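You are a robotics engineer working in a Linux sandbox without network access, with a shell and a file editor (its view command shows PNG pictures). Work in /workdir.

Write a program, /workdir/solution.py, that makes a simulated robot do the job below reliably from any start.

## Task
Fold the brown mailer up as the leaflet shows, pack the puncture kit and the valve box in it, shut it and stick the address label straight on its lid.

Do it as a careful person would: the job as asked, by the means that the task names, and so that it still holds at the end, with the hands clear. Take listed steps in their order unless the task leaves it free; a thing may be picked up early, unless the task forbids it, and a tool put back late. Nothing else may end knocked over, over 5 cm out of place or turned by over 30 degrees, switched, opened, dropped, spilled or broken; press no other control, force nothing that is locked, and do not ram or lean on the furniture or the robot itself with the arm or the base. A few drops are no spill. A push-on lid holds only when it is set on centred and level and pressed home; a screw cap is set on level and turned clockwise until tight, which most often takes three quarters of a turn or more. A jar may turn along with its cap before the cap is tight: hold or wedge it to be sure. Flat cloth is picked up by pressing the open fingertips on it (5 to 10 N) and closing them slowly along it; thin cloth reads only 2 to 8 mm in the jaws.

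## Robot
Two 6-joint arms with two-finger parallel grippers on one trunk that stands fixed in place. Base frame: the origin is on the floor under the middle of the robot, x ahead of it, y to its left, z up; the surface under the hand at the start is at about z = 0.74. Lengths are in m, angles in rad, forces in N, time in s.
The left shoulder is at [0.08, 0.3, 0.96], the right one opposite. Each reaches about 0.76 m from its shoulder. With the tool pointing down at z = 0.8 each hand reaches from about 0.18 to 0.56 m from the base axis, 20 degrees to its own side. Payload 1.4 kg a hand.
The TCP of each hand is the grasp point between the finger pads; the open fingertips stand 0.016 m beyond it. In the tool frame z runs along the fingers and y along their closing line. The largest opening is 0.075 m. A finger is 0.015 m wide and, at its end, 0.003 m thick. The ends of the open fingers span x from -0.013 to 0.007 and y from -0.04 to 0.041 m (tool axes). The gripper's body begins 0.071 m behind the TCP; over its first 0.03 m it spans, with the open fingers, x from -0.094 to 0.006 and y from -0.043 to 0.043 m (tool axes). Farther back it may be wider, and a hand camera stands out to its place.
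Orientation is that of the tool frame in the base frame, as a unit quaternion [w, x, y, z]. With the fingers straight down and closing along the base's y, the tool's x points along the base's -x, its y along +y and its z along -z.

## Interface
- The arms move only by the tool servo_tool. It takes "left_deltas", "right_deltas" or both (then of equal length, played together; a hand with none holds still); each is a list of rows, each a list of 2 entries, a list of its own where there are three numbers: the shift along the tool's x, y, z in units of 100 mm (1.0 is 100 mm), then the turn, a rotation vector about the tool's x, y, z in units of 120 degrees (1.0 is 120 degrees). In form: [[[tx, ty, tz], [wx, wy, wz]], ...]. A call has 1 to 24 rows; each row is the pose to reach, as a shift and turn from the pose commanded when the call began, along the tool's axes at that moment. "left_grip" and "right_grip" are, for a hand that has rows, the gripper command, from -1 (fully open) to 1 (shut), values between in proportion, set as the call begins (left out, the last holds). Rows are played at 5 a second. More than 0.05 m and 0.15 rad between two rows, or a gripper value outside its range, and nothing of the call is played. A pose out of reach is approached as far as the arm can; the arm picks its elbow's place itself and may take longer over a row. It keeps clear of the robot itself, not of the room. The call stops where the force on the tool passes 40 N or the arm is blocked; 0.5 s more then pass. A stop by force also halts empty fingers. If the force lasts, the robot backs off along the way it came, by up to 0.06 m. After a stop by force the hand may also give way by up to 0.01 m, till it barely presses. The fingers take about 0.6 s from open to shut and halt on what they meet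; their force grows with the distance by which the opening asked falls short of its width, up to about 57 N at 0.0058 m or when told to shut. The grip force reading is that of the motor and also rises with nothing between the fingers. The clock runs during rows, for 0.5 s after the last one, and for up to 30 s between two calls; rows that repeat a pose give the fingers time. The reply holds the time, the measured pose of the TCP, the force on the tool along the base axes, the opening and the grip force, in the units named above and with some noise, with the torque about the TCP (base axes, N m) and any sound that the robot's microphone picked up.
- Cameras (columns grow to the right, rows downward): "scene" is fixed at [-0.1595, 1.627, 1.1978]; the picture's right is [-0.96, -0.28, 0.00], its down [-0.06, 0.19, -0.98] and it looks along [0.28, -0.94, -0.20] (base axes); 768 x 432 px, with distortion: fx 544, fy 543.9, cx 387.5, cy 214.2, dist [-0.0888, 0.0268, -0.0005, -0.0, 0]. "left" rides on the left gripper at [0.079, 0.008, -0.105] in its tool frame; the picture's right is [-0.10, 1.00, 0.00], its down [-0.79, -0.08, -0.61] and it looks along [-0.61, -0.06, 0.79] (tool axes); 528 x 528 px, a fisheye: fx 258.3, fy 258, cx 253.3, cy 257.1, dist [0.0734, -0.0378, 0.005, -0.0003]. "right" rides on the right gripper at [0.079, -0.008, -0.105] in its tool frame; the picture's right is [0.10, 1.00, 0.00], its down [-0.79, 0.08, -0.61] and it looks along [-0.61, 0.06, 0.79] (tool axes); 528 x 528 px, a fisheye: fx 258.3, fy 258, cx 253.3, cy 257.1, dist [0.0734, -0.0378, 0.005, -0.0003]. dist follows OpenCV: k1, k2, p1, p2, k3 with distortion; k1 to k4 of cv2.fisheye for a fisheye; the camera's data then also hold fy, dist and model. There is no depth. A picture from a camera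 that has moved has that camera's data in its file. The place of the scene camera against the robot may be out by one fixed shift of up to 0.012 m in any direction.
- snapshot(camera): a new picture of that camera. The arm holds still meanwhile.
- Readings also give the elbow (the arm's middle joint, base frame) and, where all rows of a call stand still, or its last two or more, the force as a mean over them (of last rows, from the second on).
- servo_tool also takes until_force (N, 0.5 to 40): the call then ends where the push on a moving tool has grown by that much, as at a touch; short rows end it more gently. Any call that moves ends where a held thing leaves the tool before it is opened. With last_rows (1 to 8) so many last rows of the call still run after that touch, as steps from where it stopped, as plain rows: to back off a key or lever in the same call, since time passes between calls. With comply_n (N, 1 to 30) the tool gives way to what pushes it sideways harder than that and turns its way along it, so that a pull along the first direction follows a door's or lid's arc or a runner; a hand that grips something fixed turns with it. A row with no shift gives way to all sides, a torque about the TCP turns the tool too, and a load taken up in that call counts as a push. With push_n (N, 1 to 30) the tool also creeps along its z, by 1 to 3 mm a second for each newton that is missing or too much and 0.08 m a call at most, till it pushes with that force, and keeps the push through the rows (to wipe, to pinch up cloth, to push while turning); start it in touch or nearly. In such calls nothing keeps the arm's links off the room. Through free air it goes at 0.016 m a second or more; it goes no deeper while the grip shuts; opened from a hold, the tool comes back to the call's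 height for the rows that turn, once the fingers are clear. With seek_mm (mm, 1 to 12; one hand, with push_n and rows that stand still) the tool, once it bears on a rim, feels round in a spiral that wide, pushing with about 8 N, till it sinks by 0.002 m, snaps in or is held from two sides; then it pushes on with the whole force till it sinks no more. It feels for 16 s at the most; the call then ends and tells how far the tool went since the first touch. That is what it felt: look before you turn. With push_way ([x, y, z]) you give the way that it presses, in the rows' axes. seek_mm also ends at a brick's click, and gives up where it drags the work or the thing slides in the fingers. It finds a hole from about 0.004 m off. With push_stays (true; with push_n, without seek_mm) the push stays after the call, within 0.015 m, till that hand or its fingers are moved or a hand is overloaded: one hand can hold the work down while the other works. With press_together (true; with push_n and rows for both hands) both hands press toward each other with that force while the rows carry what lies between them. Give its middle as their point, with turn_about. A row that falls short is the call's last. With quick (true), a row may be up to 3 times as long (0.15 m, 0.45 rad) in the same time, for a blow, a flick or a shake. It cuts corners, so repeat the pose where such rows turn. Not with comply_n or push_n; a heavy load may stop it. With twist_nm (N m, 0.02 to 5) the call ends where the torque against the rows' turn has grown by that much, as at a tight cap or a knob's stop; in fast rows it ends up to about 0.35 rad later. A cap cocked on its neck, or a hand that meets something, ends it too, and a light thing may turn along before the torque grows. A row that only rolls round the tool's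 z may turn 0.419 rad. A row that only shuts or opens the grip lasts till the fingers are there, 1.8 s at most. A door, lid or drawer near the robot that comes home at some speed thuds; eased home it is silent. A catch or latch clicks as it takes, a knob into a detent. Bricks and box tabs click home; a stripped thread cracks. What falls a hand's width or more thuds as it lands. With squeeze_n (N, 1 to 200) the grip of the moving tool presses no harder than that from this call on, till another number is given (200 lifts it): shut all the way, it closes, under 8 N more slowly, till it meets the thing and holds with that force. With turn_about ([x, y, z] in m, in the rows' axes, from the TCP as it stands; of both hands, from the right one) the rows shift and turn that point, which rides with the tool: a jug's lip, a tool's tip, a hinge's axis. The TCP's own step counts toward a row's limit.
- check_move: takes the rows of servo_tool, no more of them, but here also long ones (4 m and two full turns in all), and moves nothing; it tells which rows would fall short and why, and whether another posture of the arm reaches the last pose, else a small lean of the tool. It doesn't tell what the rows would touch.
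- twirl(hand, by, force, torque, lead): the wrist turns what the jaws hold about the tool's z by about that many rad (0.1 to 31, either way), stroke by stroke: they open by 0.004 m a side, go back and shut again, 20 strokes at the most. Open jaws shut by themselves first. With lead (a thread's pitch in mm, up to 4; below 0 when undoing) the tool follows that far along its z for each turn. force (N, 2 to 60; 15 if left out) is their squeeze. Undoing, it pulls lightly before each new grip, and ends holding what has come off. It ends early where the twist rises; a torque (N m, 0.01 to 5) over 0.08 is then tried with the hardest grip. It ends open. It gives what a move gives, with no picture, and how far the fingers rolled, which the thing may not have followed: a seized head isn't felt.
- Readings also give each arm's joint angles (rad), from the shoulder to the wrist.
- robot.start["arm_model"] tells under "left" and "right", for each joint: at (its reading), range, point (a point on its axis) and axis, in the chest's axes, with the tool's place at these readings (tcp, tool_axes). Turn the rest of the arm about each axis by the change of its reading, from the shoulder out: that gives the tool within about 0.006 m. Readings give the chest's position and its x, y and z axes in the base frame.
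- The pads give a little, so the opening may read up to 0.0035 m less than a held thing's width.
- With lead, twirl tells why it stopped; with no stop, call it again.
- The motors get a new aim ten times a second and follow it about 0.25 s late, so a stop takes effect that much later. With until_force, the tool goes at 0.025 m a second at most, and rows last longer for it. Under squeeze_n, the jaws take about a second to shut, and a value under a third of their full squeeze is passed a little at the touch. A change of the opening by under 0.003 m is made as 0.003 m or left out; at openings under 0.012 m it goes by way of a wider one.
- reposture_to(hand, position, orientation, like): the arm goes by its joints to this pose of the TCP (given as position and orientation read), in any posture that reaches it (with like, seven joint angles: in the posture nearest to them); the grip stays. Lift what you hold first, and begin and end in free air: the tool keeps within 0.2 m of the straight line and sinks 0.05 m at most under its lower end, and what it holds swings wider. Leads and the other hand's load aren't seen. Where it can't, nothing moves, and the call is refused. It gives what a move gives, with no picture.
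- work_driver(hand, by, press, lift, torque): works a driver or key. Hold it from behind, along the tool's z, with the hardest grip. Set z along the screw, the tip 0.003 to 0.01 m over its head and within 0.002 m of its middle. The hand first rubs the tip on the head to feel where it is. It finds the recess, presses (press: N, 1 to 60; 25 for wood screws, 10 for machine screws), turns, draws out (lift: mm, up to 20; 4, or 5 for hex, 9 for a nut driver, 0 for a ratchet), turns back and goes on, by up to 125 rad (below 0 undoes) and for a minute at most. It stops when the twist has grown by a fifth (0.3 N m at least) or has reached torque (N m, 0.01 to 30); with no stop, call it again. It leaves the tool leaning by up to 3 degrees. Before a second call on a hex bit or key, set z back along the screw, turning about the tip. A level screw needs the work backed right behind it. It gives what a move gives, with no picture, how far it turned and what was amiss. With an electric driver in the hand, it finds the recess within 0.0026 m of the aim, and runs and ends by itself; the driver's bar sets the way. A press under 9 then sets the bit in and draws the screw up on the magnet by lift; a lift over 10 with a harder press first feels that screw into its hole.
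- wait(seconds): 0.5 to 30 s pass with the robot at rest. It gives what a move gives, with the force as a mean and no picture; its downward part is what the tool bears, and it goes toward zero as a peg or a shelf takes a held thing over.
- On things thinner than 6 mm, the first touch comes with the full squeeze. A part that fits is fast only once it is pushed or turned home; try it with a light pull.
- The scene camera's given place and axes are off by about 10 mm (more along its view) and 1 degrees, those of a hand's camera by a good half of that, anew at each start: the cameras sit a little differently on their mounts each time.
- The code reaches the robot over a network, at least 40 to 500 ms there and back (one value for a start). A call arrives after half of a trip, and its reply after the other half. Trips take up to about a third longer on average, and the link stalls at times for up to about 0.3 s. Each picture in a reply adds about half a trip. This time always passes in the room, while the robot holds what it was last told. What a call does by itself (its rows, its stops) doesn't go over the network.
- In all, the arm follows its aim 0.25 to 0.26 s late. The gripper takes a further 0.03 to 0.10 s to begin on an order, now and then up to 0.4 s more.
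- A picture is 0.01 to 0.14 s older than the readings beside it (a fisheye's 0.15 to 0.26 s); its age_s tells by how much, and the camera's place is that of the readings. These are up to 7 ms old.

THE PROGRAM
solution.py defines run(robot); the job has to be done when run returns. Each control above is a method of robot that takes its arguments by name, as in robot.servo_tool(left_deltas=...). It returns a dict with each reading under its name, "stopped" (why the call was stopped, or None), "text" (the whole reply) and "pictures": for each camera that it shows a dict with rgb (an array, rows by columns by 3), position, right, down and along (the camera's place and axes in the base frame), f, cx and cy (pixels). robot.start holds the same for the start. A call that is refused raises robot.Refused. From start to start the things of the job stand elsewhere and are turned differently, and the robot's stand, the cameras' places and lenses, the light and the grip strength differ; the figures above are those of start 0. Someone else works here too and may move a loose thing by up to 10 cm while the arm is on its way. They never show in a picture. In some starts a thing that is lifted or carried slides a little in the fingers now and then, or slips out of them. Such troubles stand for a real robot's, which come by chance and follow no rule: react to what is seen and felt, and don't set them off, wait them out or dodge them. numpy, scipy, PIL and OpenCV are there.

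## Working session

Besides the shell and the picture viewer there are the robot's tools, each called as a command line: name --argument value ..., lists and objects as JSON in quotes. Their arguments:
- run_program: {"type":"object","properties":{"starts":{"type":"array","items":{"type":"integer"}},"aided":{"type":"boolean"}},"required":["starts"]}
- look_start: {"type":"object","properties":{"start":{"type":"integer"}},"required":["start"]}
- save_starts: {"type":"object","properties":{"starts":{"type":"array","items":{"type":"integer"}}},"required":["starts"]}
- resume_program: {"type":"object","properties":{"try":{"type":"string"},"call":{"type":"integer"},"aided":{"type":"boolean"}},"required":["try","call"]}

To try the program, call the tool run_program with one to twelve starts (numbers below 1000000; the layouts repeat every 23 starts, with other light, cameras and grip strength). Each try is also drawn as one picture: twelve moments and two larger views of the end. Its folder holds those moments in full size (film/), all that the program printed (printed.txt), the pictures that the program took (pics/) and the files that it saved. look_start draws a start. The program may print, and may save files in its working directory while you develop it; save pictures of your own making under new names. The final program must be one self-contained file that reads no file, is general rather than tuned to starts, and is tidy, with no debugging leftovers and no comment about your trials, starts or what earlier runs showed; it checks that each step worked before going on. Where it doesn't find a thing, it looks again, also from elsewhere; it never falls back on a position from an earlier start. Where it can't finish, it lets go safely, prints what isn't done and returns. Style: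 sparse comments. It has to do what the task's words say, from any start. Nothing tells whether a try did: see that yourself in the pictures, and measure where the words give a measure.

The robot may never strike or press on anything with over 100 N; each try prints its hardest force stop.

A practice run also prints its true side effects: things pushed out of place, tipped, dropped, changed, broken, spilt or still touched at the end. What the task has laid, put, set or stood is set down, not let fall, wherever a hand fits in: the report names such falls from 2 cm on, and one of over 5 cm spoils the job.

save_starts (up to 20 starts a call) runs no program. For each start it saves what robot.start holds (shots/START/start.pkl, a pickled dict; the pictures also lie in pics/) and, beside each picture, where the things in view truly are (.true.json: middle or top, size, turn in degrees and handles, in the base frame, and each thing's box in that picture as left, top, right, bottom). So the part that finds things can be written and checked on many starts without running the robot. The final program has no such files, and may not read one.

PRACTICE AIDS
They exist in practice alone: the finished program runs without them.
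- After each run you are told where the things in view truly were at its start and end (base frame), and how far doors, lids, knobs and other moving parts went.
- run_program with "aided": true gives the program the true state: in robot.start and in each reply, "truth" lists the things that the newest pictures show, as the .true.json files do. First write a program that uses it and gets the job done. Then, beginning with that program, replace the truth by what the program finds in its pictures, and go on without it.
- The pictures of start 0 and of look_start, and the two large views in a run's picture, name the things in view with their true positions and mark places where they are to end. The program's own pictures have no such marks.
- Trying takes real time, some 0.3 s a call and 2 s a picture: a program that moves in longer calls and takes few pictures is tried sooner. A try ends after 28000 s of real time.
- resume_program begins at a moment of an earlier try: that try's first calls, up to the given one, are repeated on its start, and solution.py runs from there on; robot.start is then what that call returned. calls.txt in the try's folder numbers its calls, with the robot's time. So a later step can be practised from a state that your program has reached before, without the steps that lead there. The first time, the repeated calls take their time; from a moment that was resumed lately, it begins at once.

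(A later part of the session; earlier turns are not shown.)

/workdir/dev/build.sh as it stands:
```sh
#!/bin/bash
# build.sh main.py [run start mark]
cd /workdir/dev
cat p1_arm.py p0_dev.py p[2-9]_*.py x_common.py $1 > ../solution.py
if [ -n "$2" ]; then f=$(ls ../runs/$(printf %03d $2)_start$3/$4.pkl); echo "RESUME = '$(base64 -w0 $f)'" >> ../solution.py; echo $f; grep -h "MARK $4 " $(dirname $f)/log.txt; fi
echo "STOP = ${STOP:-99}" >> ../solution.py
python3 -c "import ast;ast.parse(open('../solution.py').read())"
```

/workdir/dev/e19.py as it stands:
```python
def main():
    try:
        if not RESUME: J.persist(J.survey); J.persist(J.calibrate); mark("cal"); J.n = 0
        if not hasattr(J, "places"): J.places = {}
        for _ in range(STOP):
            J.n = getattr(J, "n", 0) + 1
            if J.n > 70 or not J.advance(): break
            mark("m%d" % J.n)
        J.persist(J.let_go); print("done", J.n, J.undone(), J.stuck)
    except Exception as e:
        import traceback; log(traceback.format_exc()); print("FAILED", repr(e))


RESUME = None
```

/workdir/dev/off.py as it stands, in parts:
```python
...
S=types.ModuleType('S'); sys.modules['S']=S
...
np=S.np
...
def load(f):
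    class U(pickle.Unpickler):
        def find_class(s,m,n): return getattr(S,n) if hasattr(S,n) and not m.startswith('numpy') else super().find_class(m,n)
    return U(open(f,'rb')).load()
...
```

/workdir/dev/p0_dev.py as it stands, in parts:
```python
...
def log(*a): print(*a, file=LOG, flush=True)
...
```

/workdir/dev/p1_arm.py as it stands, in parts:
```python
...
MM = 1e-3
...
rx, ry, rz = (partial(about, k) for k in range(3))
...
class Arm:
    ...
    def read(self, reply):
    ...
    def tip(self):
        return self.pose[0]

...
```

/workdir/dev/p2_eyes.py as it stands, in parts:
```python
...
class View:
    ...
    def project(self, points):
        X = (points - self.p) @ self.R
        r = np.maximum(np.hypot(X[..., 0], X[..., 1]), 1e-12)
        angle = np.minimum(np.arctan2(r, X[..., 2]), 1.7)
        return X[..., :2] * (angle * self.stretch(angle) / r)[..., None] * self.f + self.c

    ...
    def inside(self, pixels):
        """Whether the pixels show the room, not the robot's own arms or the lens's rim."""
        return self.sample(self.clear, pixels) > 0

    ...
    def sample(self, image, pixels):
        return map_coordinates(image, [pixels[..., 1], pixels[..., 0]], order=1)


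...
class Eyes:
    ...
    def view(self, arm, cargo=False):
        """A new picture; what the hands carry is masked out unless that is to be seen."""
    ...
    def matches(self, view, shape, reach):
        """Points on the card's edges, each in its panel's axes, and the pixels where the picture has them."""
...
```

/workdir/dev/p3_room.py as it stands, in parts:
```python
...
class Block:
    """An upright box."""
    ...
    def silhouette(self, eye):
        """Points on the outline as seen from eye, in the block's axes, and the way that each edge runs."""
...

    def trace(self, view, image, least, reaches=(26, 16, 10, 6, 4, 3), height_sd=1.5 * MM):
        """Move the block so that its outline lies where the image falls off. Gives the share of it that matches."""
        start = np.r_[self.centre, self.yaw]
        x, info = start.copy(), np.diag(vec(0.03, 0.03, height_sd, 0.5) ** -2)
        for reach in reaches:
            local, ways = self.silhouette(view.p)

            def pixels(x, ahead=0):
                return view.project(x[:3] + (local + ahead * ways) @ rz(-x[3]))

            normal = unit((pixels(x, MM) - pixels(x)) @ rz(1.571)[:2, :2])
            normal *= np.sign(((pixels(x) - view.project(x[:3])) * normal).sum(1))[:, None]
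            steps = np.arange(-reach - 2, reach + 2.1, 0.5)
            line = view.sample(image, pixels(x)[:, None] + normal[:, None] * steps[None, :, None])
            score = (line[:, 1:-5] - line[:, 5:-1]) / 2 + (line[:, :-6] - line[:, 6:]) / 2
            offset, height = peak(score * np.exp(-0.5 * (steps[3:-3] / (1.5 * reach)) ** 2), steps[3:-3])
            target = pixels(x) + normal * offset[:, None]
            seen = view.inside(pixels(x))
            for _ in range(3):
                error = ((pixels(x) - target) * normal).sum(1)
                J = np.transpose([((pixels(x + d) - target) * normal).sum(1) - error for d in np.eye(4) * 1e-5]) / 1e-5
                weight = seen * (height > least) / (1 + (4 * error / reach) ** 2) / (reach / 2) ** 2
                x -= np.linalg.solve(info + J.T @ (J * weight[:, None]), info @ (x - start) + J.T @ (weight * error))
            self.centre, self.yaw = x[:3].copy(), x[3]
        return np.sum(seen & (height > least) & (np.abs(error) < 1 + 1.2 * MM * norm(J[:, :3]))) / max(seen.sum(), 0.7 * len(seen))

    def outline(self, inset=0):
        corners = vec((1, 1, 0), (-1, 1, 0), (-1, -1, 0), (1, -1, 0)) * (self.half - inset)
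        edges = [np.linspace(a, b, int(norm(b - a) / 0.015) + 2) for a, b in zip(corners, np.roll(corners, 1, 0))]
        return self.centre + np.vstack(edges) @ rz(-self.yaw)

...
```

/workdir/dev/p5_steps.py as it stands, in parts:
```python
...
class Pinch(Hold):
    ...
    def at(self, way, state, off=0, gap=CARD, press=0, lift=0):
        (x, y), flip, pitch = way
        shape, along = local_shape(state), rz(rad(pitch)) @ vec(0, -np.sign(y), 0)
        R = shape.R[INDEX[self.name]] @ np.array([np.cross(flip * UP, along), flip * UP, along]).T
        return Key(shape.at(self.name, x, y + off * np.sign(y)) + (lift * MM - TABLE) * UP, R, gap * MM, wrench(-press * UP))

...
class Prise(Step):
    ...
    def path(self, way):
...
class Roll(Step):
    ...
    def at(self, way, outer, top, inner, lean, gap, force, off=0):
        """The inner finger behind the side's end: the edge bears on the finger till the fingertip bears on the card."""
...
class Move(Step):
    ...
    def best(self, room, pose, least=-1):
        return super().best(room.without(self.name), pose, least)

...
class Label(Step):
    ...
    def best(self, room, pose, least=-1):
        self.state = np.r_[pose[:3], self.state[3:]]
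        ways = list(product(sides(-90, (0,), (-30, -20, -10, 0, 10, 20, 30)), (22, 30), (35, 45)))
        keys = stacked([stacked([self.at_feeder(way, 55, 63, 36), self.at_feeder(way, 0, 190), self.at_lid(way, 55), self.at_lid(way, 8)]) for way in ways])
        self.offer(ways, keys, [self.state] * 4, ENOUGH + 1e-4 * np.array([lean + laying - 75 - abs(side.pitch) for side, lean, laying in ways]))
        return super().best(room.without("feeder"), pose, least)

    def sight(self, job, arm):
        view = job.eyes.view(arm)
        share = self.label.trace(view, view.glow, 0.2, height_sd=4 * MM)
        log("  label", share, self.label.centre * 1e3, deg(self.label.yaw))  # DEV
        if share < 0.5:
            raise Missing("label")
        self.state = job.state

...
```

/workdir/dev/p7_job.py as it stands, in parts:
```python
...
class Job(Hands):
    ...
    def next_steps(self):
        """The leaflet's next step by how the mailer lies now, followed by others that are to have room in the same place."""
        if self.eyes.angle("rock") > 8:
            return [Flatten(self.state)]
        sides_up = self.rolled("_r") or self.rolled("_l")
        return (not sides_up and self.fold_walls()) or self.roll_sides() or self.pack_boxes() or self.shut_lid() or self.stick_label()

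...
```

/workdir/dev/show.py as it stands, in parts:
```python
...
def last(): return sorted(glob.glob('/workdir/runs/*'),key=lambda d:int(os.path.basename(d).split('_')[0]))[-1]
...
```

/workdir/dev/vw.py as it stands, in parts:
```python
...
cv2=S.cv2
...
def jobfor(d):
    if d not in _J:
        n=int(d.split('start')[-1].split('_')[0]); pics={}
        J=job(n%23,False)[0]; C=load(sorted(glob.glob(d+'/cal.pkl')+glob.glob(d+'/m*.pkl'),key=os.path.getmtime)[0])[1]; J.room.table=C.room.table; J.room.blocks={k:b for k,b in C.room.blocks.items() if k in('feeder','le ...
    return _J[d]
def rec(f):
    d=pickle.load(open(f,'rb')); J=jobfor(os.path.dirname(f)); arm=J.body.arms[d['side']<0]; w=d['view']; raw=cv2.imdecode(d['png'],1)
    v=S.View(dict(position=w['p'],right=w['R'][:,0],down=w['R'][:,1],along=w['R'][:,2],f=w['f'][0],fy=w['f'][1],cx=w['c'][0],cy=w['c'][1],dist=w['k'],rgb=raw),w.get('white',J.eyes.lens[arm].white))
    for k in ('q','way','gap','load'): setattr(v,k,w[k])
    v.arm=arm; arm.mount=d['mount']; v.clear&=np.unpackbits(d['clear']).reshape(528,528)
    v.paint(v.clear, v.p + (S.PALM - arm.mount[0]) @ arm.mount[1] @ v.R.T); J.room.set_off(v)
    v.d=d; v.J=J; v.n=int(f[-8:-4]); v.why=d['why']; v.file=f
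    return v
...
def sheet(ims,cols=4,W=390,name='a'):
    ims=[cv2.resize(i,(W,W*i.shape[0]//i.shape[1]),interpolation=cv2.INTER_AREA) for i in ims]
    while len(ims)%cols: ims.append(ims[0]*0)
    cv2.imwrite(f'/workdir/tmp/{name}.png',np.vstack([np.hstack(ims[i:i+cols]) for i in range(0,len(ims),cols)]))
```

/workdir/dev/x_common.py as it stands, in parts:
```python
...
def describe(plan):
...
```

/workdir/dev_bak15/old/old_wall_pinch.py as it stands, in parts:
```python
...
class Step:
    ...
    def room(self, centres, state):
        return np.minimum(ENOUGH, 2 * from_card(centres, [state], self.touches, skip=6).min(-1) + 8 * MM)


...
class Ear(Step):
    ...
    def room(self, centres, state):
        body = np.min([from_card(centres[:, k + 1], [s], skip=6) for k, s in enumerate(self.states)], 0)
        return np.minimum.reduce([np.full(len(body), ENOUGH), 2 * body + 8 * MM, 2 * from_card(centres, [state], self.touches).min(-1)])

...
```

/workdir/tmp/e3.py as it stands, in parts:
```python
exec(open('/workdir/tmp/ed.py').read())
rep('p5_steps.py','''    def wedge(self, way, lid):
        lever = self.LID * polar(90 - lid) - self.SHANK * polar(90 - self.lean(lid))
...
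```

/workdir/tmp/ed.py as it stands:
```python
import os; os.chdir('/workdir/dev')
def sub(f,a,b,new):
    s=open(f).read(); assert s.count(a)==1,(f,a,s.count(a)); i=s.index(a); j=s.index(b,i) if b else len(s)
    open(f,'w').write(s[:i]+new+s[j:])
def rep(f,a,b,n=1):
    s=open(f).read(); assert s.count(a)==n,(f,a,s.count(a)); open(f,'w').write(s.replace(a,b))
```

```bash
cd /workdir/dev; cat vw.py; sed -n '/^def find_label/,/^def label_on_lid/p' p6_survey.py; grep -n "def glow" -A6 p2_eyes.py; ls ../runs/084_start38/pics | grep -E "081[03]|^81[03]"; ls ../runs/084_start38/v_081*
```

```text
# recorded views
exec(open('/workdir/dev/off.py').read())
cv2=S.cv2
_J={}
def jobfor(d):
    if d not in _J:
        n=int(d.split('start')[-1].split('_')[0]); pics={}
        J=job(n%23,False)[0]; C=load(sorted(glob.glob(d+'/cal.pkl')+glob.glob(d+'/m*.pkl'),key=os.path.getmtime)[0])[1]; J.room.table=C.room.table; J.room.blocks={k:b for k,b in C.room.blocks.items() if k in('feeder','leaflet')}; _J[d]=J
    return _J[d]
def rec(f):
    d=pickle.load(open(f,'rb')); J=jobfor(os.path.dirname(f)); arm=J.body.arms[d['side']<0]; w=d['view']; raw=cv2.imdecode(d['png'],1)
    v=S.View(dict(position=w['p'],right=w['R'][:,0],down=w['R'][:,1],along=w['R'][:,2],f=w['f'][0],fy=w['f'][1],cx=w['c'][0],cy=w['c'][1],dist=w['k'],rgb=raw),w.get('white',J.eyes.lens[arm].white))
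    for k in ('q','way','gap','load'): setattr(v,k,w[k])
    v.arm=arm; arm.mount=d['mount']; v.clear&=np.unpackbits(d['clear']).reshape(528,528)
    v.paint(v.clear, v.p + (S.PALM - arm.mount[0]) @ arm.mount[1] @ v.R.T); J.room.set_off(v)
    v.d=d; v.J=J; v.n=int(f[-8:-4]); v.why=d['why']; v.file=f
    return v
def views(run,start,why=None,first=0,last=9999):
    fs=[f for f in sorted(glob.glob(f'/workdir/runs/{run:03d}_start{start}/v_*.pkl')) if first<=int(f[-8:-4])<=last]
    return [rec(f) for f in fs if why is None or pickle.load(open(f,'rb'))['why'] in why]
def sync_near(v,after=True):
    fs=sorted(glob.glob(os.path.dirname(v.file)+'/s_*.pkl')); fs=[f for f in fs if (int(f[-8:-4])>=v.n)==after]
    return pickle.load(open(fs[0 if after else -1],'rb')) if fs else None
def draw(v,state=None,im=None,scale=1):
    im=np.clip(v.rgb[...,::-1],0,255).astype(np.uint8) if im is None else im
    im=cv2.resize(im,None,fx=scale,fy=scale,interpolation=cv2.INTER_CUBIC)
    if state is not None:
        e=S.Shape(state).edges(v)
        for p,b in zip(e.pixels,e.plain): cv2.circle(im,(int(round((p[0]+.5)*scale-.5)),int(round((p[1]+.5)*scale-.5))),1,(0,255,0) if b else (255,64,0),-1)
    im=np.ascontiguousarray(im[::-1,::-1]); cv2.putText(im,f'{v.n}{v.arm.name[0]} {v.why}',(3,16),0,0.55,(0,255,255),2); return im
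def votes(v):
    im=cv2.cvtColor(cv2.resize(np.uint8(127+120*v.votes),(528,528)),cv2.COLOR_GRAY2BGR); im[v.clear==0]=im[v.clear==0]//4+np.uint8(v.rgb[v.clear==0].clip(0,255)*[.7,.7,.7])[:,::-1]; im[v.clear==0,0]=120; return im
def sheet(ims,cols=4,W=390,name='a'):
    ims=[cv2.resize(i,(W,W*i.shape[0]//i.shape[1]),interpolation=cv2.INTER_AREA) for i in ims]
    while len(ims)%cols: ims.append(ims[0]*0)
    cv2.imwrite(f'/workdir/tmp/{name}.png',np.vstack([np.hstack(ims[i:i+cols]) for i in range(0,len(ims),cols)]))
def find_label(views, table):
    glow = mosaic(views, [view.glow - np.median(view.glow) for view in views], TABLE + FEEDER).filled(0)
    score, pose = search(glow, [rectangle(0.076, 0.114)], [rectangle(0.116, 0.114, 0.026)], np.arange(-165, -14, 5),
                         table.distance(MAP + TABLE * UP) < 0.03)[0]
    log("  label", score)  # DEV
    return Block(*pose, (0.076, 0.114, 0), TABLE + FEEDER) if score > 0.45 else None


def label_on_lid(views, state):
42:    def glow(self):
43-        return np.log(self.light + 30)
44-
45-    @cached_property
46-    def votes(self):
47-        """At half size: how much each pixel speaks for or against the mailer's covering it."""
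48-        vote = np.clip(4 * self.card - 2, -1, self.backdrop) * np.clip(8 * self.headroom - 0.8, 0, 1)
../runs/084_start38/v_0810.pkl
../runs/084_start38/v_0813.pkl
```

```bash
cd /workdir/tmp; cat > t38.py <<'EOF'
exec(open('/workdir/dev/vw.py').read())
ims=[]
S.log=lambda*a:None
for n,pose in ((810,(312.8,-218.2,816.9,-91.6)),(813,(306.5,-222.6,822.2,-91.35))):
    v=rec(f'/workdir/runs/084_start38/v_{n:04d}.pkl')
    b=S.Block(pose[0]/1e3,pose[1]/1e3,np.radians(pose[3]),(0.076,0.114,0),pose[2]/1e3)
    im=cv2.resize(np.clip(v.rgb[...,::-1],0,255).astype(np.uint8),None,fx=2,fy=2,interpolation=cv2.INTER_CUBIC)
    loc,_=b.silhouette(v.p)
    for p in v.project(b.centre+loc@S.rz(-b.yaw)): cv2.circle(im,(int(p[0]*2+.5),int(p[1]*2+.5)),1,(0,0,255),-1)
    ims.append(np.ascontiguousarray(im[::-1,::-1][150:900,150:900]))
sheet(ims,2,750)
EOF
python3 t38.py
```

```text
(no output)
```

View /workdir/tmp/a.png

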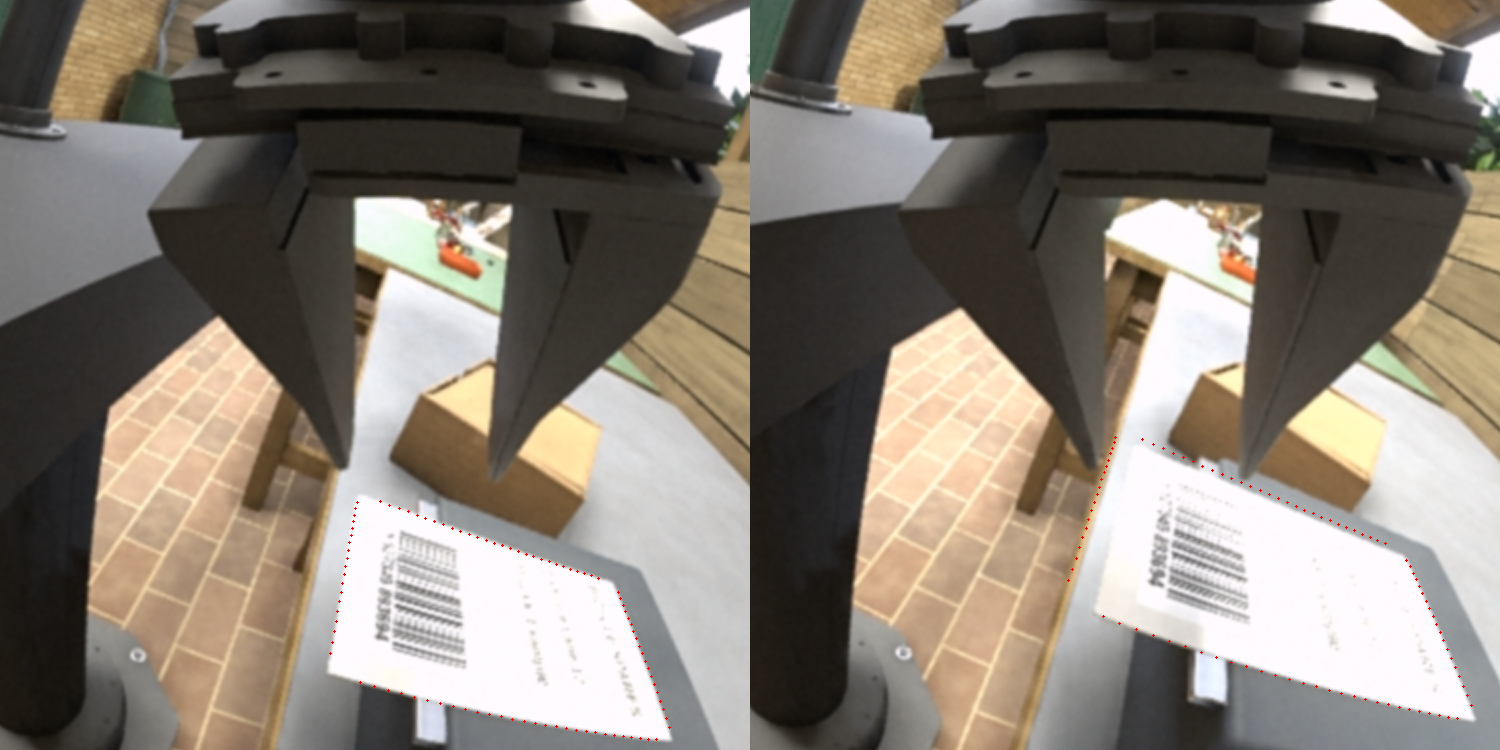

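```bash
cd /workdir/tmp; cat > t39.py <<'EOF'
exec(open('/workdir/dev/vw.py').read())
import re,copy
S.log=lambda*a:None
for d in sorted(glob.glob('/workdir/runs/08[024]_start*')):
    txt=open(d+'/log.txt').read()
    ns=re.findall(r'(\d+) snap right.*\n  label \S+ \[',txt)
    if len(ns)<2 or not os.path.exists(d+'/cal.pkl'): continue
    L=load(d+'/cal.pkl')[1].label
    vs=[rec(f'{d}/v_{int(n):04d}.pkl') for n in ns[:2]]
    out=[]
    for depth in (9,0.6,0.4):
        b=copy.deepcopy(L); o=[]
        for v in vs:
            white=np.percentile(v.sample(v.glow,v.project(b.outline(0.015))),75)
            sh=b.trace(v,np.maximum(v.glow,white-depth),0.2 if depth>1 else 0.12,height_sd=0.004)
            o.append('%.2f'%sh)
        out.append(' '.join(o)+' [%.1f %.1f %.1f %.1f]'%(*b.centre*1e3,np.degrees(b.yaw)))
    print(d[-11:],'%.2f'%white,' | '.join(out),flush=True)
EOF
python3 t39.py
```

```text
/080_start0 5.59 0.00 0.00 [432.0 -116.0 815.0 -105.0] | 0.00 0.00 [432.0 -116.0 815.0 -105.0] | 0.00 0.00 [432.0 -116.0 815.0 -105.0]
/080_start1 5.63 0.00 0.00 [344.0 -284.0 815.0 -80.0] | 0.00 0.00 [344.0 -284.0 815.0 -80.0] | 0.00 0.00 [344.0 -284.0 815.0 -80.0]
080_start14 5.46 0.00 0.00 [364.0 -276.0 815.0 -70.0] | 0.00 0.00 [364.0 -276.0 815.0 -70.0] | 0.00 0.00 [364.0 -276.0 815.0 -70.0]
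080_start15 5.65 0.00 0.00 [312.0 -224.0 815.0 -95.0] | 0.00 0.00 [312.0 -224.0 815.0 -95.0] | 0.00 0.00 [312.0 -224.0 815.0 -95.0]
080_start16 5.65 0.00 0.00 [504.0 -400.0 815.0 -60.0] | 0.00 0.00 [504.0 -400.0 815.0 -60.0] | 0.00 0.00 [504.0 -400.0 815.0 -60.0]
080_start17 5.64 0.00 0.00 [272.0 -240.0 815.0 -125.0] | 0.00 0.00 [272.0 -240.0 815.0 -125.0] | 0.00 0.00 [272.0 -240.0 815.0 -125.0]
080_start18 5.50 0.00 0.00 [428.0 -252.0 815.0 -115.0] | 0.00 0.00 [428.0 -252.0 815.0 -115.0] | 0.00 0.00 [428.0 -252.0 815.0 -115.0]
/080_start4 5.56 0.00 0.00 [456.0 -268.0 815.0 -75.0] | 0.00 0.00 [456.0 -268.0 815.0 -75.0] | 0.00 0.00 [456.0 -268.0 815.0 -75.0]
082_start23 5.55 0.00 0.00 [432.0 -120.0 815.0 -105.0] | 0.00 0.00 [432.0 -120.0 815.0 -105.0] | 0.00 0.00 [432.0 -120.0 815.0 -105.0]
082_start25 5.64 0.00 0.00 [328.0 -144.0 815.0 -70.0] | 0.00 0.00 [328.0 -144.0 815.0 -70.0] | 0.00 0.00 [328.0 -144.0 815.0 -70.0]
082_start26 5.63 0.00 0.00 [256.0 -424.0 815.0 -80.0] | 0.00 0.00 [256.0 -424.0 815.0 -80.0] | 0.00 0.00 [256.0 -424.0 815.0 -80.0]
082_start27 5.65 0.00 0.00 [452.0 -268.0 815.0 -75.0] | 0.00 0.00 [452.0 -268.0 815.0 -75.0] | 0.00 0.00 [452.0 -268.0 815.0 -75.0]
082_start30 5.55 0.00 0.00 [308.0 -216.0 815.0 -65.0] | 0.00 0.00 [308.0 -216.0 815.0 -65.0] | 0.00 0.00 [308.0 -216.0 815.0 -65.0]
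082_start31 5.64 0.00 0.00 [332.0 -228.0 815.0 -125.0] | 0.00 0.00 [332.0 -228.0 815.0 -125.0] | 0.00 0.00 [332.0 -228.0 815.0 -125.0]
082_start32 5.57 0.00 0.00 [528.0 -192.0 815.0 -80.0] | 0.00 0.00 [528.0 -192.0 815.0 -80.0] | 0.00 0.00 [528.0 -192.0 815.0 -80.0]
082_start35 5.63 0.00 0.00 [372.0 -420.0 815.0 -90.0] | 0.00 0.00 [372.0 -420.0 815.0 -90.0] | 0.00 0.00 [372.0 -420.0 815.0 -90.0]
082_start39 5.65 0.00 0.00 [504.0 -396.0 815.0 -60.0] | 0.00 0.00 [504.0 -396.0 815.0 -60.0] | 0.00 0.00 [504.0 -396.0 815.0 -60.0]
082_start42 5.64 0.00 0.00 [316.0 -364.0 815.0 -105.0] | 0.00 0.00 [316.0 -364.0 815.0 -105.0] | 0.00 0.00 [316.0 -364.0 815.0 -105.0]
084_start28 5.65 0.00 0.00 [408.0 -284.0 815.0 -60.0] | 0.00 0.00 [408.0 -284.0 815.0 -60.0] | 0.00 0.00 [408.0 -284.0 815.0 -60.0]
084_start33 5.61 0.00 0.00 [364.0 -332.0 815.0 -100.0] | 0.00 0.00 [364.0 -332.0 815.0 -100.0] | 0.00 0.00 [364.0 -332.0 815.0 -100.0]
084_start34 5.63 0.00 0.00 [336.0 -276.0 815.0 -100.0] | 0.00 0.00 [336.0 -276.0 815.0 -100.0] | 0.00 0.00 [336.0 -276.0 815.0 -100.0]
084_start36 5.56 0.00 0.00 [316.0 -324.0 815.0 -115.0] | 0.00 0.00 [316.0 -324.0 815.0 -115.0] | 0.00 0.00 [316.0 -324.0 815.0 -115.0]
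084_start37 5.65 0.00 0.00 [364.0 -280.0 815.0 -70.0] | 0.00 0.00 [364.0 -280.0 815.0 -70.0] | 0.00 0.00 [364.0 -280.0 815.0 -70.0]
084_start38 5.65 0.00 0.00 [312.0 -224.0 815.0 -95.0] | 0.00 0.00 [312.0 -224.0 815.0 -95.0] | 0.00 0.00 [312.0 -224.0 815.0 -95.0]
084_start40 5.61 0.00 0.00 [272.0 -240.0 815.0 -120.0] | 0.00 0.00 [272.0 -240.0 815.0 -120.0] | 0.00 0.00 [272.0 -240.0 815.0 -120.0]
084_start41 5.60 0.00 0.00 [428.0 -252.0 815.0 -115.0] | 0.00 0.00 [428.0 -252.0 815.0 -115.0] | 0.00 0.00 [428.0 -252.0 815.0 -115.0]
084_start46 5.51 0.00 0.00 [436.0 -116.0 815.0 -105.0] | 0.00 0.00 [436.0 -116.0 815.0 -105.0] | 0.00 0.00 [436.0 -116.0 815.0 -105.0]
084_start48 5.65 0.00 0.00 [328.0 -144.0 815.0 -70.0] | 0.00 0.00 [328.0 -144.0 815.0 -70.0] | 0.00 0.00 [328.0 -144.0 815.0 -70.0]
```

```bash
cd /workdir/tmp; sed -i 's/    vs=\[rec/    jobfor(d).room.blocks={}\n    vs=[rec/' t39.py; python3 t39.py
```

```text
/080_start0 5.59 0.98 0.99 [429.7 -120.2 815.8 -107.0] | 1.00 1.00 [430.9 -119.1 814.9 -107.2] | 1.00 0.98 [431.7 -118.3 814.2 -107.2]
/080_start1 5.62 0.78 0.72 [344.9 -284.8 816.6 -78.0] | 1.00 0.82 [345.4 -283.9 816.1 -78.4] | 1.00 0.78 [345.8 -282.8 815.1 -78.2]
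080_start14 5.46 0.96 0.84 [367.0 -276.8 816.5 -68.4] | 0.98 0.97 [367.5 -275.9 815.6 -68.5] | 0.98 0.92 [368.0 -275.1 814.6 -68.5]
080_start15 5.65 0.94 0.91 [306.9 -222.4 820.8 -91.8] | 1.00 0.99 [307.8 -221.6 820.1 -92.0] | 1.00 1.00 [308.8 -220.3 819.1 -91.8]
080_start16 5.65 0.98 0.98 [500.7 -396.6 814.7 -61.7] | 0.98 1.00 [501.5 -396.6 814.2 -61.6] | 0.98 1.00 [502.5 -396.8 813.0 -61.6]
080_start17 5.63 0.96 0.89 [270.4 -236.4 817.4 -116.6] | 0.95 0.84 [271.3 -236.5 816.3 -116.7] | 0.88 0.79 [271.7 -236.5 815.3 -116.6]
080_start18 5.46 0.98 0.84 [427.1 -256.1 815.6 -115.6] | 0.98 0.98 [427.9 -255.6 814.9 -115.6] | 0.98 0.90 [428.4 -255.2 814.4 -115.6]
/080_start4 5.59 0.79 0.77 [450.5 -271.9 816.4 -77.6] | 0.90 0.81 [451.1 -271.0 815.5 -77.8] | 0.81 0.74 [451.1 -270.4 814.8 -77.8]
082_start23 5.54 0.99 1.00 [430.1 -120.3 816.0 -106.9] | 0.93 0.87 [431.6 -119.4 814.7 -107.0] | 0.77 0.76 [432.4 -118.8 814.0 -107.1]
082_start25 5.64 0.70 0.70 [330.3 -148.9 816.7 -67.4] | 0.82 0.82 [331.3 -147.2 815.9 -67.6] | 0.82 0.80 [331.1 -146.3 815.4 -67.6]
082_start26 5.60 0.94 0.98 [252.3 -428.5 817.5 -81.0] | 0.96 1.00 [252.9 -428.4 816.9 -80.8] | 0.94 0.98 [253.6 -428.5 815.7 -80.8]
082_start27 5.65 0.89 0.80 [450.3 -271.9 816.5 -77.7] | 0.98 0.88 [450.4 -271.5 816.2 -77.8] | 0.98 0.87 [451.0 -270.8 815.4 -77.8]
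082_start30 5.62 0.97 0.96 [305.2 -218.1 817.3 -65.3] | 1.00 0.97 [306.2 -217.5 816.2 -65.1] | 1.00 0.97 [307.0 -217.2 815.1 -65.2]
082_start31 5.57 0.94 0.83 [338.4 -228.6 817.7 -126.6] | 1.00 0.86 [338.8 -228.4 817.1 -126.7] | 0.88 0.83 [339.3 -228.4 816.4 -126.7]
082_start32 5.57 0.91 0.89 [525.5 -192.5 813.6 -79.6] | 1.00 0.88 [525.8 -191.7 813.2 -79.8] | 1.00 0.86 [526.1 -190.4 812.4 -79.7]
082_start35 5.63 0.95 0.90 [381.1 -417.3 815.6 -90.2] | 0.99 0.86 [382.4 -417.0 814.0 -90.3] | 0.83 0.80 [383.1 -416.7 812.9 -90.2]
082_start39 5.64 0.98 0.94 [500.6 -396.9 814.3 -61.7] | 1.00 0.94 [501.7 -396.8 813.5 -61.6] | 0.97 0.93 [502.6 -397.0 812.5 -61.7]
082_start42 5.60 0.82 0.76 [317.8 -367.0 815.3 -105.5] | 0.96 0.81 [318.3 -366.5 814.7 -105.7] | 0.91 0.80 [319.1 -366.0 813.8 -105.8]
084_start28 5.65 0.99 0.96 [404.4 -280.7 815.5 -62.2] | 0.99 0.99 [405.4 -280.2 814.3 -62.2] | 0.99 0.99 [406.2 -279.9 813.1 -62.2]
084_start33 5.63 0.80 0.79 [359.9 -333.4 816.6 -100.7] | 0.82 0.81 [361.0 -332.6 815.4 -100.8] | 0.76 0.77 [361.5 -332.1 814.7 -100.9]
084_start34 5.65 0.96 0.78 [332.4 -276.7 817.8 -99.2] | 1.00 0.92 [332.9 -276.1 817.1 -99.3] | 1.00 0.92 [333.3 -275.5 816.3 -99.2]
084_start36 5.56 0.94 0.84 [313.9 -320.5 817.0 -112.7] | 0.98 0.86 [314.5 -320.2 816.2 -112.9] | 0.91 0.85 [315.1 -320.1 815.4 -112.9]
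084_start37 5.65 0.79 0.72 [365.9 -277.3 817.3 -68.4] | 0.88 0.80 [366.0 -276.9 817.2 -68.8] | 0.88 0.78 [366.2 -276.2 816.4 -68.7]
084_start38 5.65 0.80 0.93 [306.5 -222.6 822.2 -91.3] | 0.87 0.94 [306.7 -222.4 822.1 -91.5] | 0.87 0.94 [308.3 -221.3 821.0 -91.4]
084_start40 5.53 0.99 0.99 [270.7 -234.9 818.4 -116.6] | 1.00 1.00 [271.5 -235.3 817.1 -116.5] | 1.00 1.00 [272.4 -235.5 815.8 -116.5]
084_start41 5.62 0.96 0.82 [426.3 -254.8 815.7 -115.5] | 0.99 0.88 [427.2 -254.4 814.7 -115.6] | 0.99 0.84 [428.2 -254.0 813.7 -115.6]
084_start46 5.53 0.94 0.96 [429.7 -121.6 815.8 -107.1] | 0.95 0.93 [431.2 -120.2 814.7 -107.2] | 0.88 0.81 [432.2 -119.4 813.9 -107.1]
084_start48 5.65 0.70 0.70 [330.4 -149.2 817.1 -67.5] | 0.83 0.72 [330.6 -148.8 816.9 -67.8] | 0.81 0.71 [330.7 -148.2 816.6 -67.8]
```

```bash
cd /workdir/tmp; cat > t39.py <<'EOF'
exec(open('/workdir/dev/vw.py').read())
import re,copy
S.log=lambda*a:None
class St(S.Block):
    def silhouette(s,eye):
        p,w=super().silhouette(eye); k=p[:,1]>-0.056
        return p[k],w[k]
for d in sorted(glob.glob('/workdir/runs/08[024]_start*')):
    txt=open(d+'/log.txt').read()
    ns=re.findall(r'(\d+) snap right.*\n  label \S+ \[',txt)
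    if len(ns)<2 or not os.path.exists(d+'/cal.pkl'): continue
    L=load(d+'/cal.pkl')[1].label
    jobfor(d).room.blocks={}
    vs=[rec(f'{d}/v_{int(n):04d}.pkl') for n in ns[:2]]
    out=[]; ref=None
    for mode in (0,1,2):
        b=copy.deepcopy(L); o=[]
        for v in vs:
            if mode: b.__class__=St
            sh=b.trace(v,v.glow,0.2,height_sd=0.004)
            if mode==2:
                b.__class__=S.Block; sh=b.trace(v,v.glow,0.06,(3,3),height_sd=0.004)
            o.append('%.2f'%sh)
        if ref is None: ref=b.centre.copy(); c=b.centre
        else: c=(b.centre-ref)@S.rz(b.yaw)
        out.append(' '.join(o)+' [%.1f %.1f %.1f %.1f]'%(*c*1e3,np.degrees(b.yaw)))
    print(d[-11:],' | '.join(out),flush=True)
EOF
python3 t39.py
```

```text
/080_start0 0.98 0.99 [429.7 -120.2 815.8 -107.0] | 0.97 0.99 [0.1 -0.2 0.1 -107.1] | 1.00 1.00 [-0.0 0.0 -0.0 -107.0]
/080_start1 0.78 0.72 [344.9 -284.8 816.6 -78.0] | 0.89 0.91 [0.0 -0.0 0.0 -78.0] | 1.00 0.99 [-0.4 0.9 -0.5 -77.9]
080_start14 0.96 0.84 [367.0 -276.8 816.5 -68.4] | 0.95 0.91 [0.2 -0.7 0.4 -68.4] | 1.00 1.00 [-0.1 0.2 -0.1 -68.5]
080_start15 0.94 0.91 [306.9 -222.4 820.8 -91.8] | 0.95 0.95 [-3.1 4.5 -2.8 -92.0] | 1.00 0.95 [-4.0 6.0 -3.6 -92.0]
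080_start16 0.98 0.98 [500.7 -396.6 814.7 -61.7] | 0.97 0.97 [-0.5 -1.8 1.0 -61.7] | 1.00 1.00 [-0.0 -0.0 0.0 -61.7]
080_start17 0.96 0.89 [270.4 -236.4 817.4 -116.6] | 0.95 0.92 [0.0 -0.0 0.0 -116.6] | 0.96 0.98 [0.0 0.1 -0.1 -116.6]
080_start18 0.98 0.84 [427.1 -256.1 815.6 -115.6] | 0.97 0.95 [0.2 -0.4 0.2 -115.5] | 1.00 1.00 [-0.1 0.2 -0.1 -115.6]
/080_start4 0.79 0.77 [450.5 -271.9 816.4 -77.6] | 0.93 0.93 [0.3 -0.7 0.4 -77.6] | 1.00 0.84 [-0.1 0.2 -0.1 -77.6]
082_start23 0.99 1.00 [430.1 -120.3 816.0 -106.9] | 0.99 1.00 [0.2 -0.4 0.2 -107.1] | 1.00 1.00 [-0.0 -0.0 -0.0 -106.9]
082_start25 0.70 0.70 [330.3 -148.9 816.7 -67.4] | 0.88 0.88 [0.0 -0.0 0.0 -67.4] | 0.96 0.95 [-1.2 2.0 -1.0 -67.2]
082_start26 0.94 0.98 [252.3 -428.5 817.5 -81.0] | 0.94 0.97 [-0.1 -1.9 1.3 -81.0] | 0.96 1.00 [0.0 -0.0 0.1 -81.0]
082_start27 0.89 0.80 [450.3 -271.9 816.5 -77.7] | 0.92 0.91 [0.2 -0.7 0.4 -77.7] | 0.99 0.97 [-0.1 0.1 -0.1 -77.7]
082_start30 0.97 0.96 [305.2 -218.1 817.3 -65.3] | 0.97 0.95 [-0.0 0.2 -0.1 -65.3] | 1.00 1.00 [0.0 0.0 -0.0 -65.3]
082_start31 0.94 0.83 [338.4 -228.6 817.7 -126.6] | 0.94 0.88 [0.1 -0.2 0.1 -126.6] | 1.00 0.91 [-0.0 0.0 -0.0 -126.6]
082_start32 0.91 0.89 [525.5 -192.5 813.6 -79.6] | 1.00 1.00 [-0.0 0.0 -0.0 -79.6] | 1.00 0.99 [-0.2 0.3 -0.1 -79.4]
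082_start35 0.95 0.90 [381.1 -417.3 815.6 -90.2] | 0.94 0.91 [0.0 -0.1 0.0 -90.2] | 0.99 0.99 [0.0 0.1 -0.1 -90.2]
082_start39 0.98 0.94 [500.6 -396.9 814.3 -61.7] | 0.97 0.94 [-0.5 -2.1 1.1 -61.6] | 1.00 0.95 [-0.0 -0.1 0.1 -61.7]
082_start42 0.82 0.76 [317.8 -367.0 815.3 -105.5] | 0.91 0.89 [-0.2 0.5 -0.3 -105.5] | 1.00 0.83 [-0.0 -0.0 -0.0 -105.6]
084_start28 0.99 0.96 [404.4 -280.7 815.5 -62.2] | 0.98 0.95 [-0.0 -0.3 0.2 -62.2] | 1.00 0.99 [-0.0 0.0 -0.0 -62.2]
084_start33 0.80 0.79 [359.9 -333.4 816.6 -100.7] | 0.88 0.89 [-0.2 0.6 -0.4 -100.6] | 0.86 0.85 [-0.0 0.0 -0.0 -100.7]
084_start34 0.96 0.78 [332.4 -276.7 817.8 -99.2] | 0.96 0.90 [0.0 -0.1 0.0 -99.2] | 1.00 1.00 [-0.1 0.2 -0.2 -99.2]
084_start36 0.94 0.84 [313.9 -320.5 817.0 -112.7] | 0.93 0.86 [0.1 -0.3 0.2 -112.7] | 0.98 0.89 [-0.0 0.0 -0.0 -112.8]
084_start37 0.79 0.72 [365.9 -277.3 817.3 -68.4] | 0.87 0.87 [0.4 -1.1 0.8 -68.6] | 0.97 0.79 [-0.0 0.1 -0.0 -68.5]
084_start38 0.80 0.93 [306.5 -222.6 822.2 -91.3] | 0.92 0.93 [-3.5 6.2 -3.7 -91.4] | 0.99 0.83 [-4.1 7.3 -4.2 -91.3]
084_start40 0.99 0.99 [270.7 -234.9 818.4 -116.6] | 0.98 0.98 [0.0 -0.3 0.2 -116.6] | 1.00 1.00 [0.0 0.0 -0.0 -116.6]
084_start41 0.96 0.82 [426.3 -254.8 815.7 -115.5] | 0.95 0.92 [0.2 -0.6 0.3 -115.6] | 1.00 1.00 [-0.1 0.3 -0.2 -115.6]
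084_start46 0.94 0.96 [429.7 -121.6 815.8 -107.1] | 1.00 1.00 [-0.2 0.2 -0.1 -107.1] | 0.98 0.99 [-0.0 0.0 -0.0 -107.1]
084_start48 0.70 0.70 [330.4 -149.2 817.1 -67.5] | 0.88 0.88 [0.0 -0.0 0.0 -67.5] | 0.97 0.79 [-0.7 1.1 -0.5 -67.7]
```

```bash
cd /workdir/dev; cat > /workdir/tmp/e4.py <<'EOF'
exec(open('/workdir/tmp/ed.py').read())
rep('p3_room.py','''reaches=(26, 16, 10, 6, 4, 3), height_sd=1.5 * MM):
        """Move the block so that its outline lies where the image falls off. Gives the share of it that matches."""''','''reaches=(26, 16, 10, 6, 4, 3), height_sd=1.5 * MM, from_y=-1):
        """Move the block so that its outline, from from_y on, lies where the image falls off. Gives the share of it that matches."""''')
rep('p3_room.py','''            seen = view.inside(pixels(x))
''','''            seen = view.inside(pixels(x)) & (local[:, 1] > from_y)
''')
rep('p5_steps.py','''        share = self.label.trace(view, view.glow, 0.2, height_sd=4 * MM)
''','''        # What lies behind the free end may be as bright as the label, so that edge is taken in last.
        share = self.label.trace(view, view.glow, 0.2, height_sd=4 * MM, from_y=MM - self.label.half[1])
        self.label.trace(view, view.glow, 0.06, (3, 3), 4 * MM)
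''')
EOF
python3 /workdir/tmp/e4.py; ./build.sh e19.py; cd /workdir/tmp; cat > t40.py <<'EOF'
exec(open('/workdir/dev/off.py').read())
S.log=lambda*a:None
np.set_printoptions(precision=0,suppress=True,linewidth=200)
for f in ('084_start29/m16','084_start29/m17','084_start48/m26','084_start38/m28'):
    J=load(f'/workdir/runs/{f}.pkl')[1]; S.J,S.B,S.E=J,J.body,J.eyes
    step=J.next_steps()[0]; plan=step.best(J.room,J.state); print(f,step.title,plan.score,S.describe(plan))
    if hasattr(step,'first'):
        print(step.rest,step.first); print(step.marks); print([step.at(plan.way,*m).tip[[0,2]]*1e3 for m in step.marks])
EOF
python3 t40.py
```

```text
084_start29/m16 roll inner_r 0.02064051999776975 [1, -5, 30] seat [(-25, -88), 1, -45]
[np.float64(1.1038234655534178), np.float64(-2.7114062638273606), np.float64(2.6432270111399054)] (np.float64(1.1038234655534178), np.float64(-2.7114062638273606), np.float64(2.6432270111399054), np.float64(42.0), np.float64(0.0), 0)
[[ 5  6  5 42  0  1]
 [14 16 10 42  0  2]
 [30 23 11 42 10  2]
 [50 21  9 42 30  2]
 [70 18  7 42 50  2]
 [90 18  7 42 66  3]
 [92 36 13 38 68  4]
 [91 61 13 24 66  4]
 [90 80 23 14 58  4]
 [90 91 42  7 47  4]
 [90 92 58  2 35  4]
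 [90 92 70  0 26  3]]
[array([194.,  11.]), array([181.,  41.]), array([161.,  66.]), array([144.,  78.]), array([124.,  82.]), array([96., 78.]), array([79., 69.]), array([71., 62.]), array([64., 46.]), array([67., 28.]), array([71., 22.]), array([75., 18.])]
084_start29/m17 roll inner_r 0.020909577720848147 [1, -5, 30] seat [(-25, -88), 1, -45]
[np.float64(50.04247031002742), np.float64(-2.5981760283158915), np.float64(30.622545814014025)] (np.float64(50.04247031002742), np.float64(-2.5981760283158915), np.float64(30.622545814014025), np.float64(42.0), np.float64(50.0), 0)
[[70 42  7 42 50  2]
 [90 42  7 42 66  3]
 [92 42 13 38 68  4]
 [91 61 13 24 66  4]
 [90 80 23 14 58  4]
 [90 91 42  7 47  4]
 [90 92 58  2 35  4]
 [90 92 70  0 26  3]]
[array([106.,  79.]), array([80., 68.]), array([76., 66.]), array([71., 62.]), array([64., 46.]), array([67., 28.]), array([71., 22.]), array([75., 18.])]
084_start48/m26 shut lid 0.019509718615023177 [-1, 0, 40] seat [-82.  41.  60.] (90, 20, -30)
084_start38/m28 label label 0.017592524946381347 ['[-1, 0, 30]', 22, 45] seat [-0. 10. 60.] (60, 20, -30)
```

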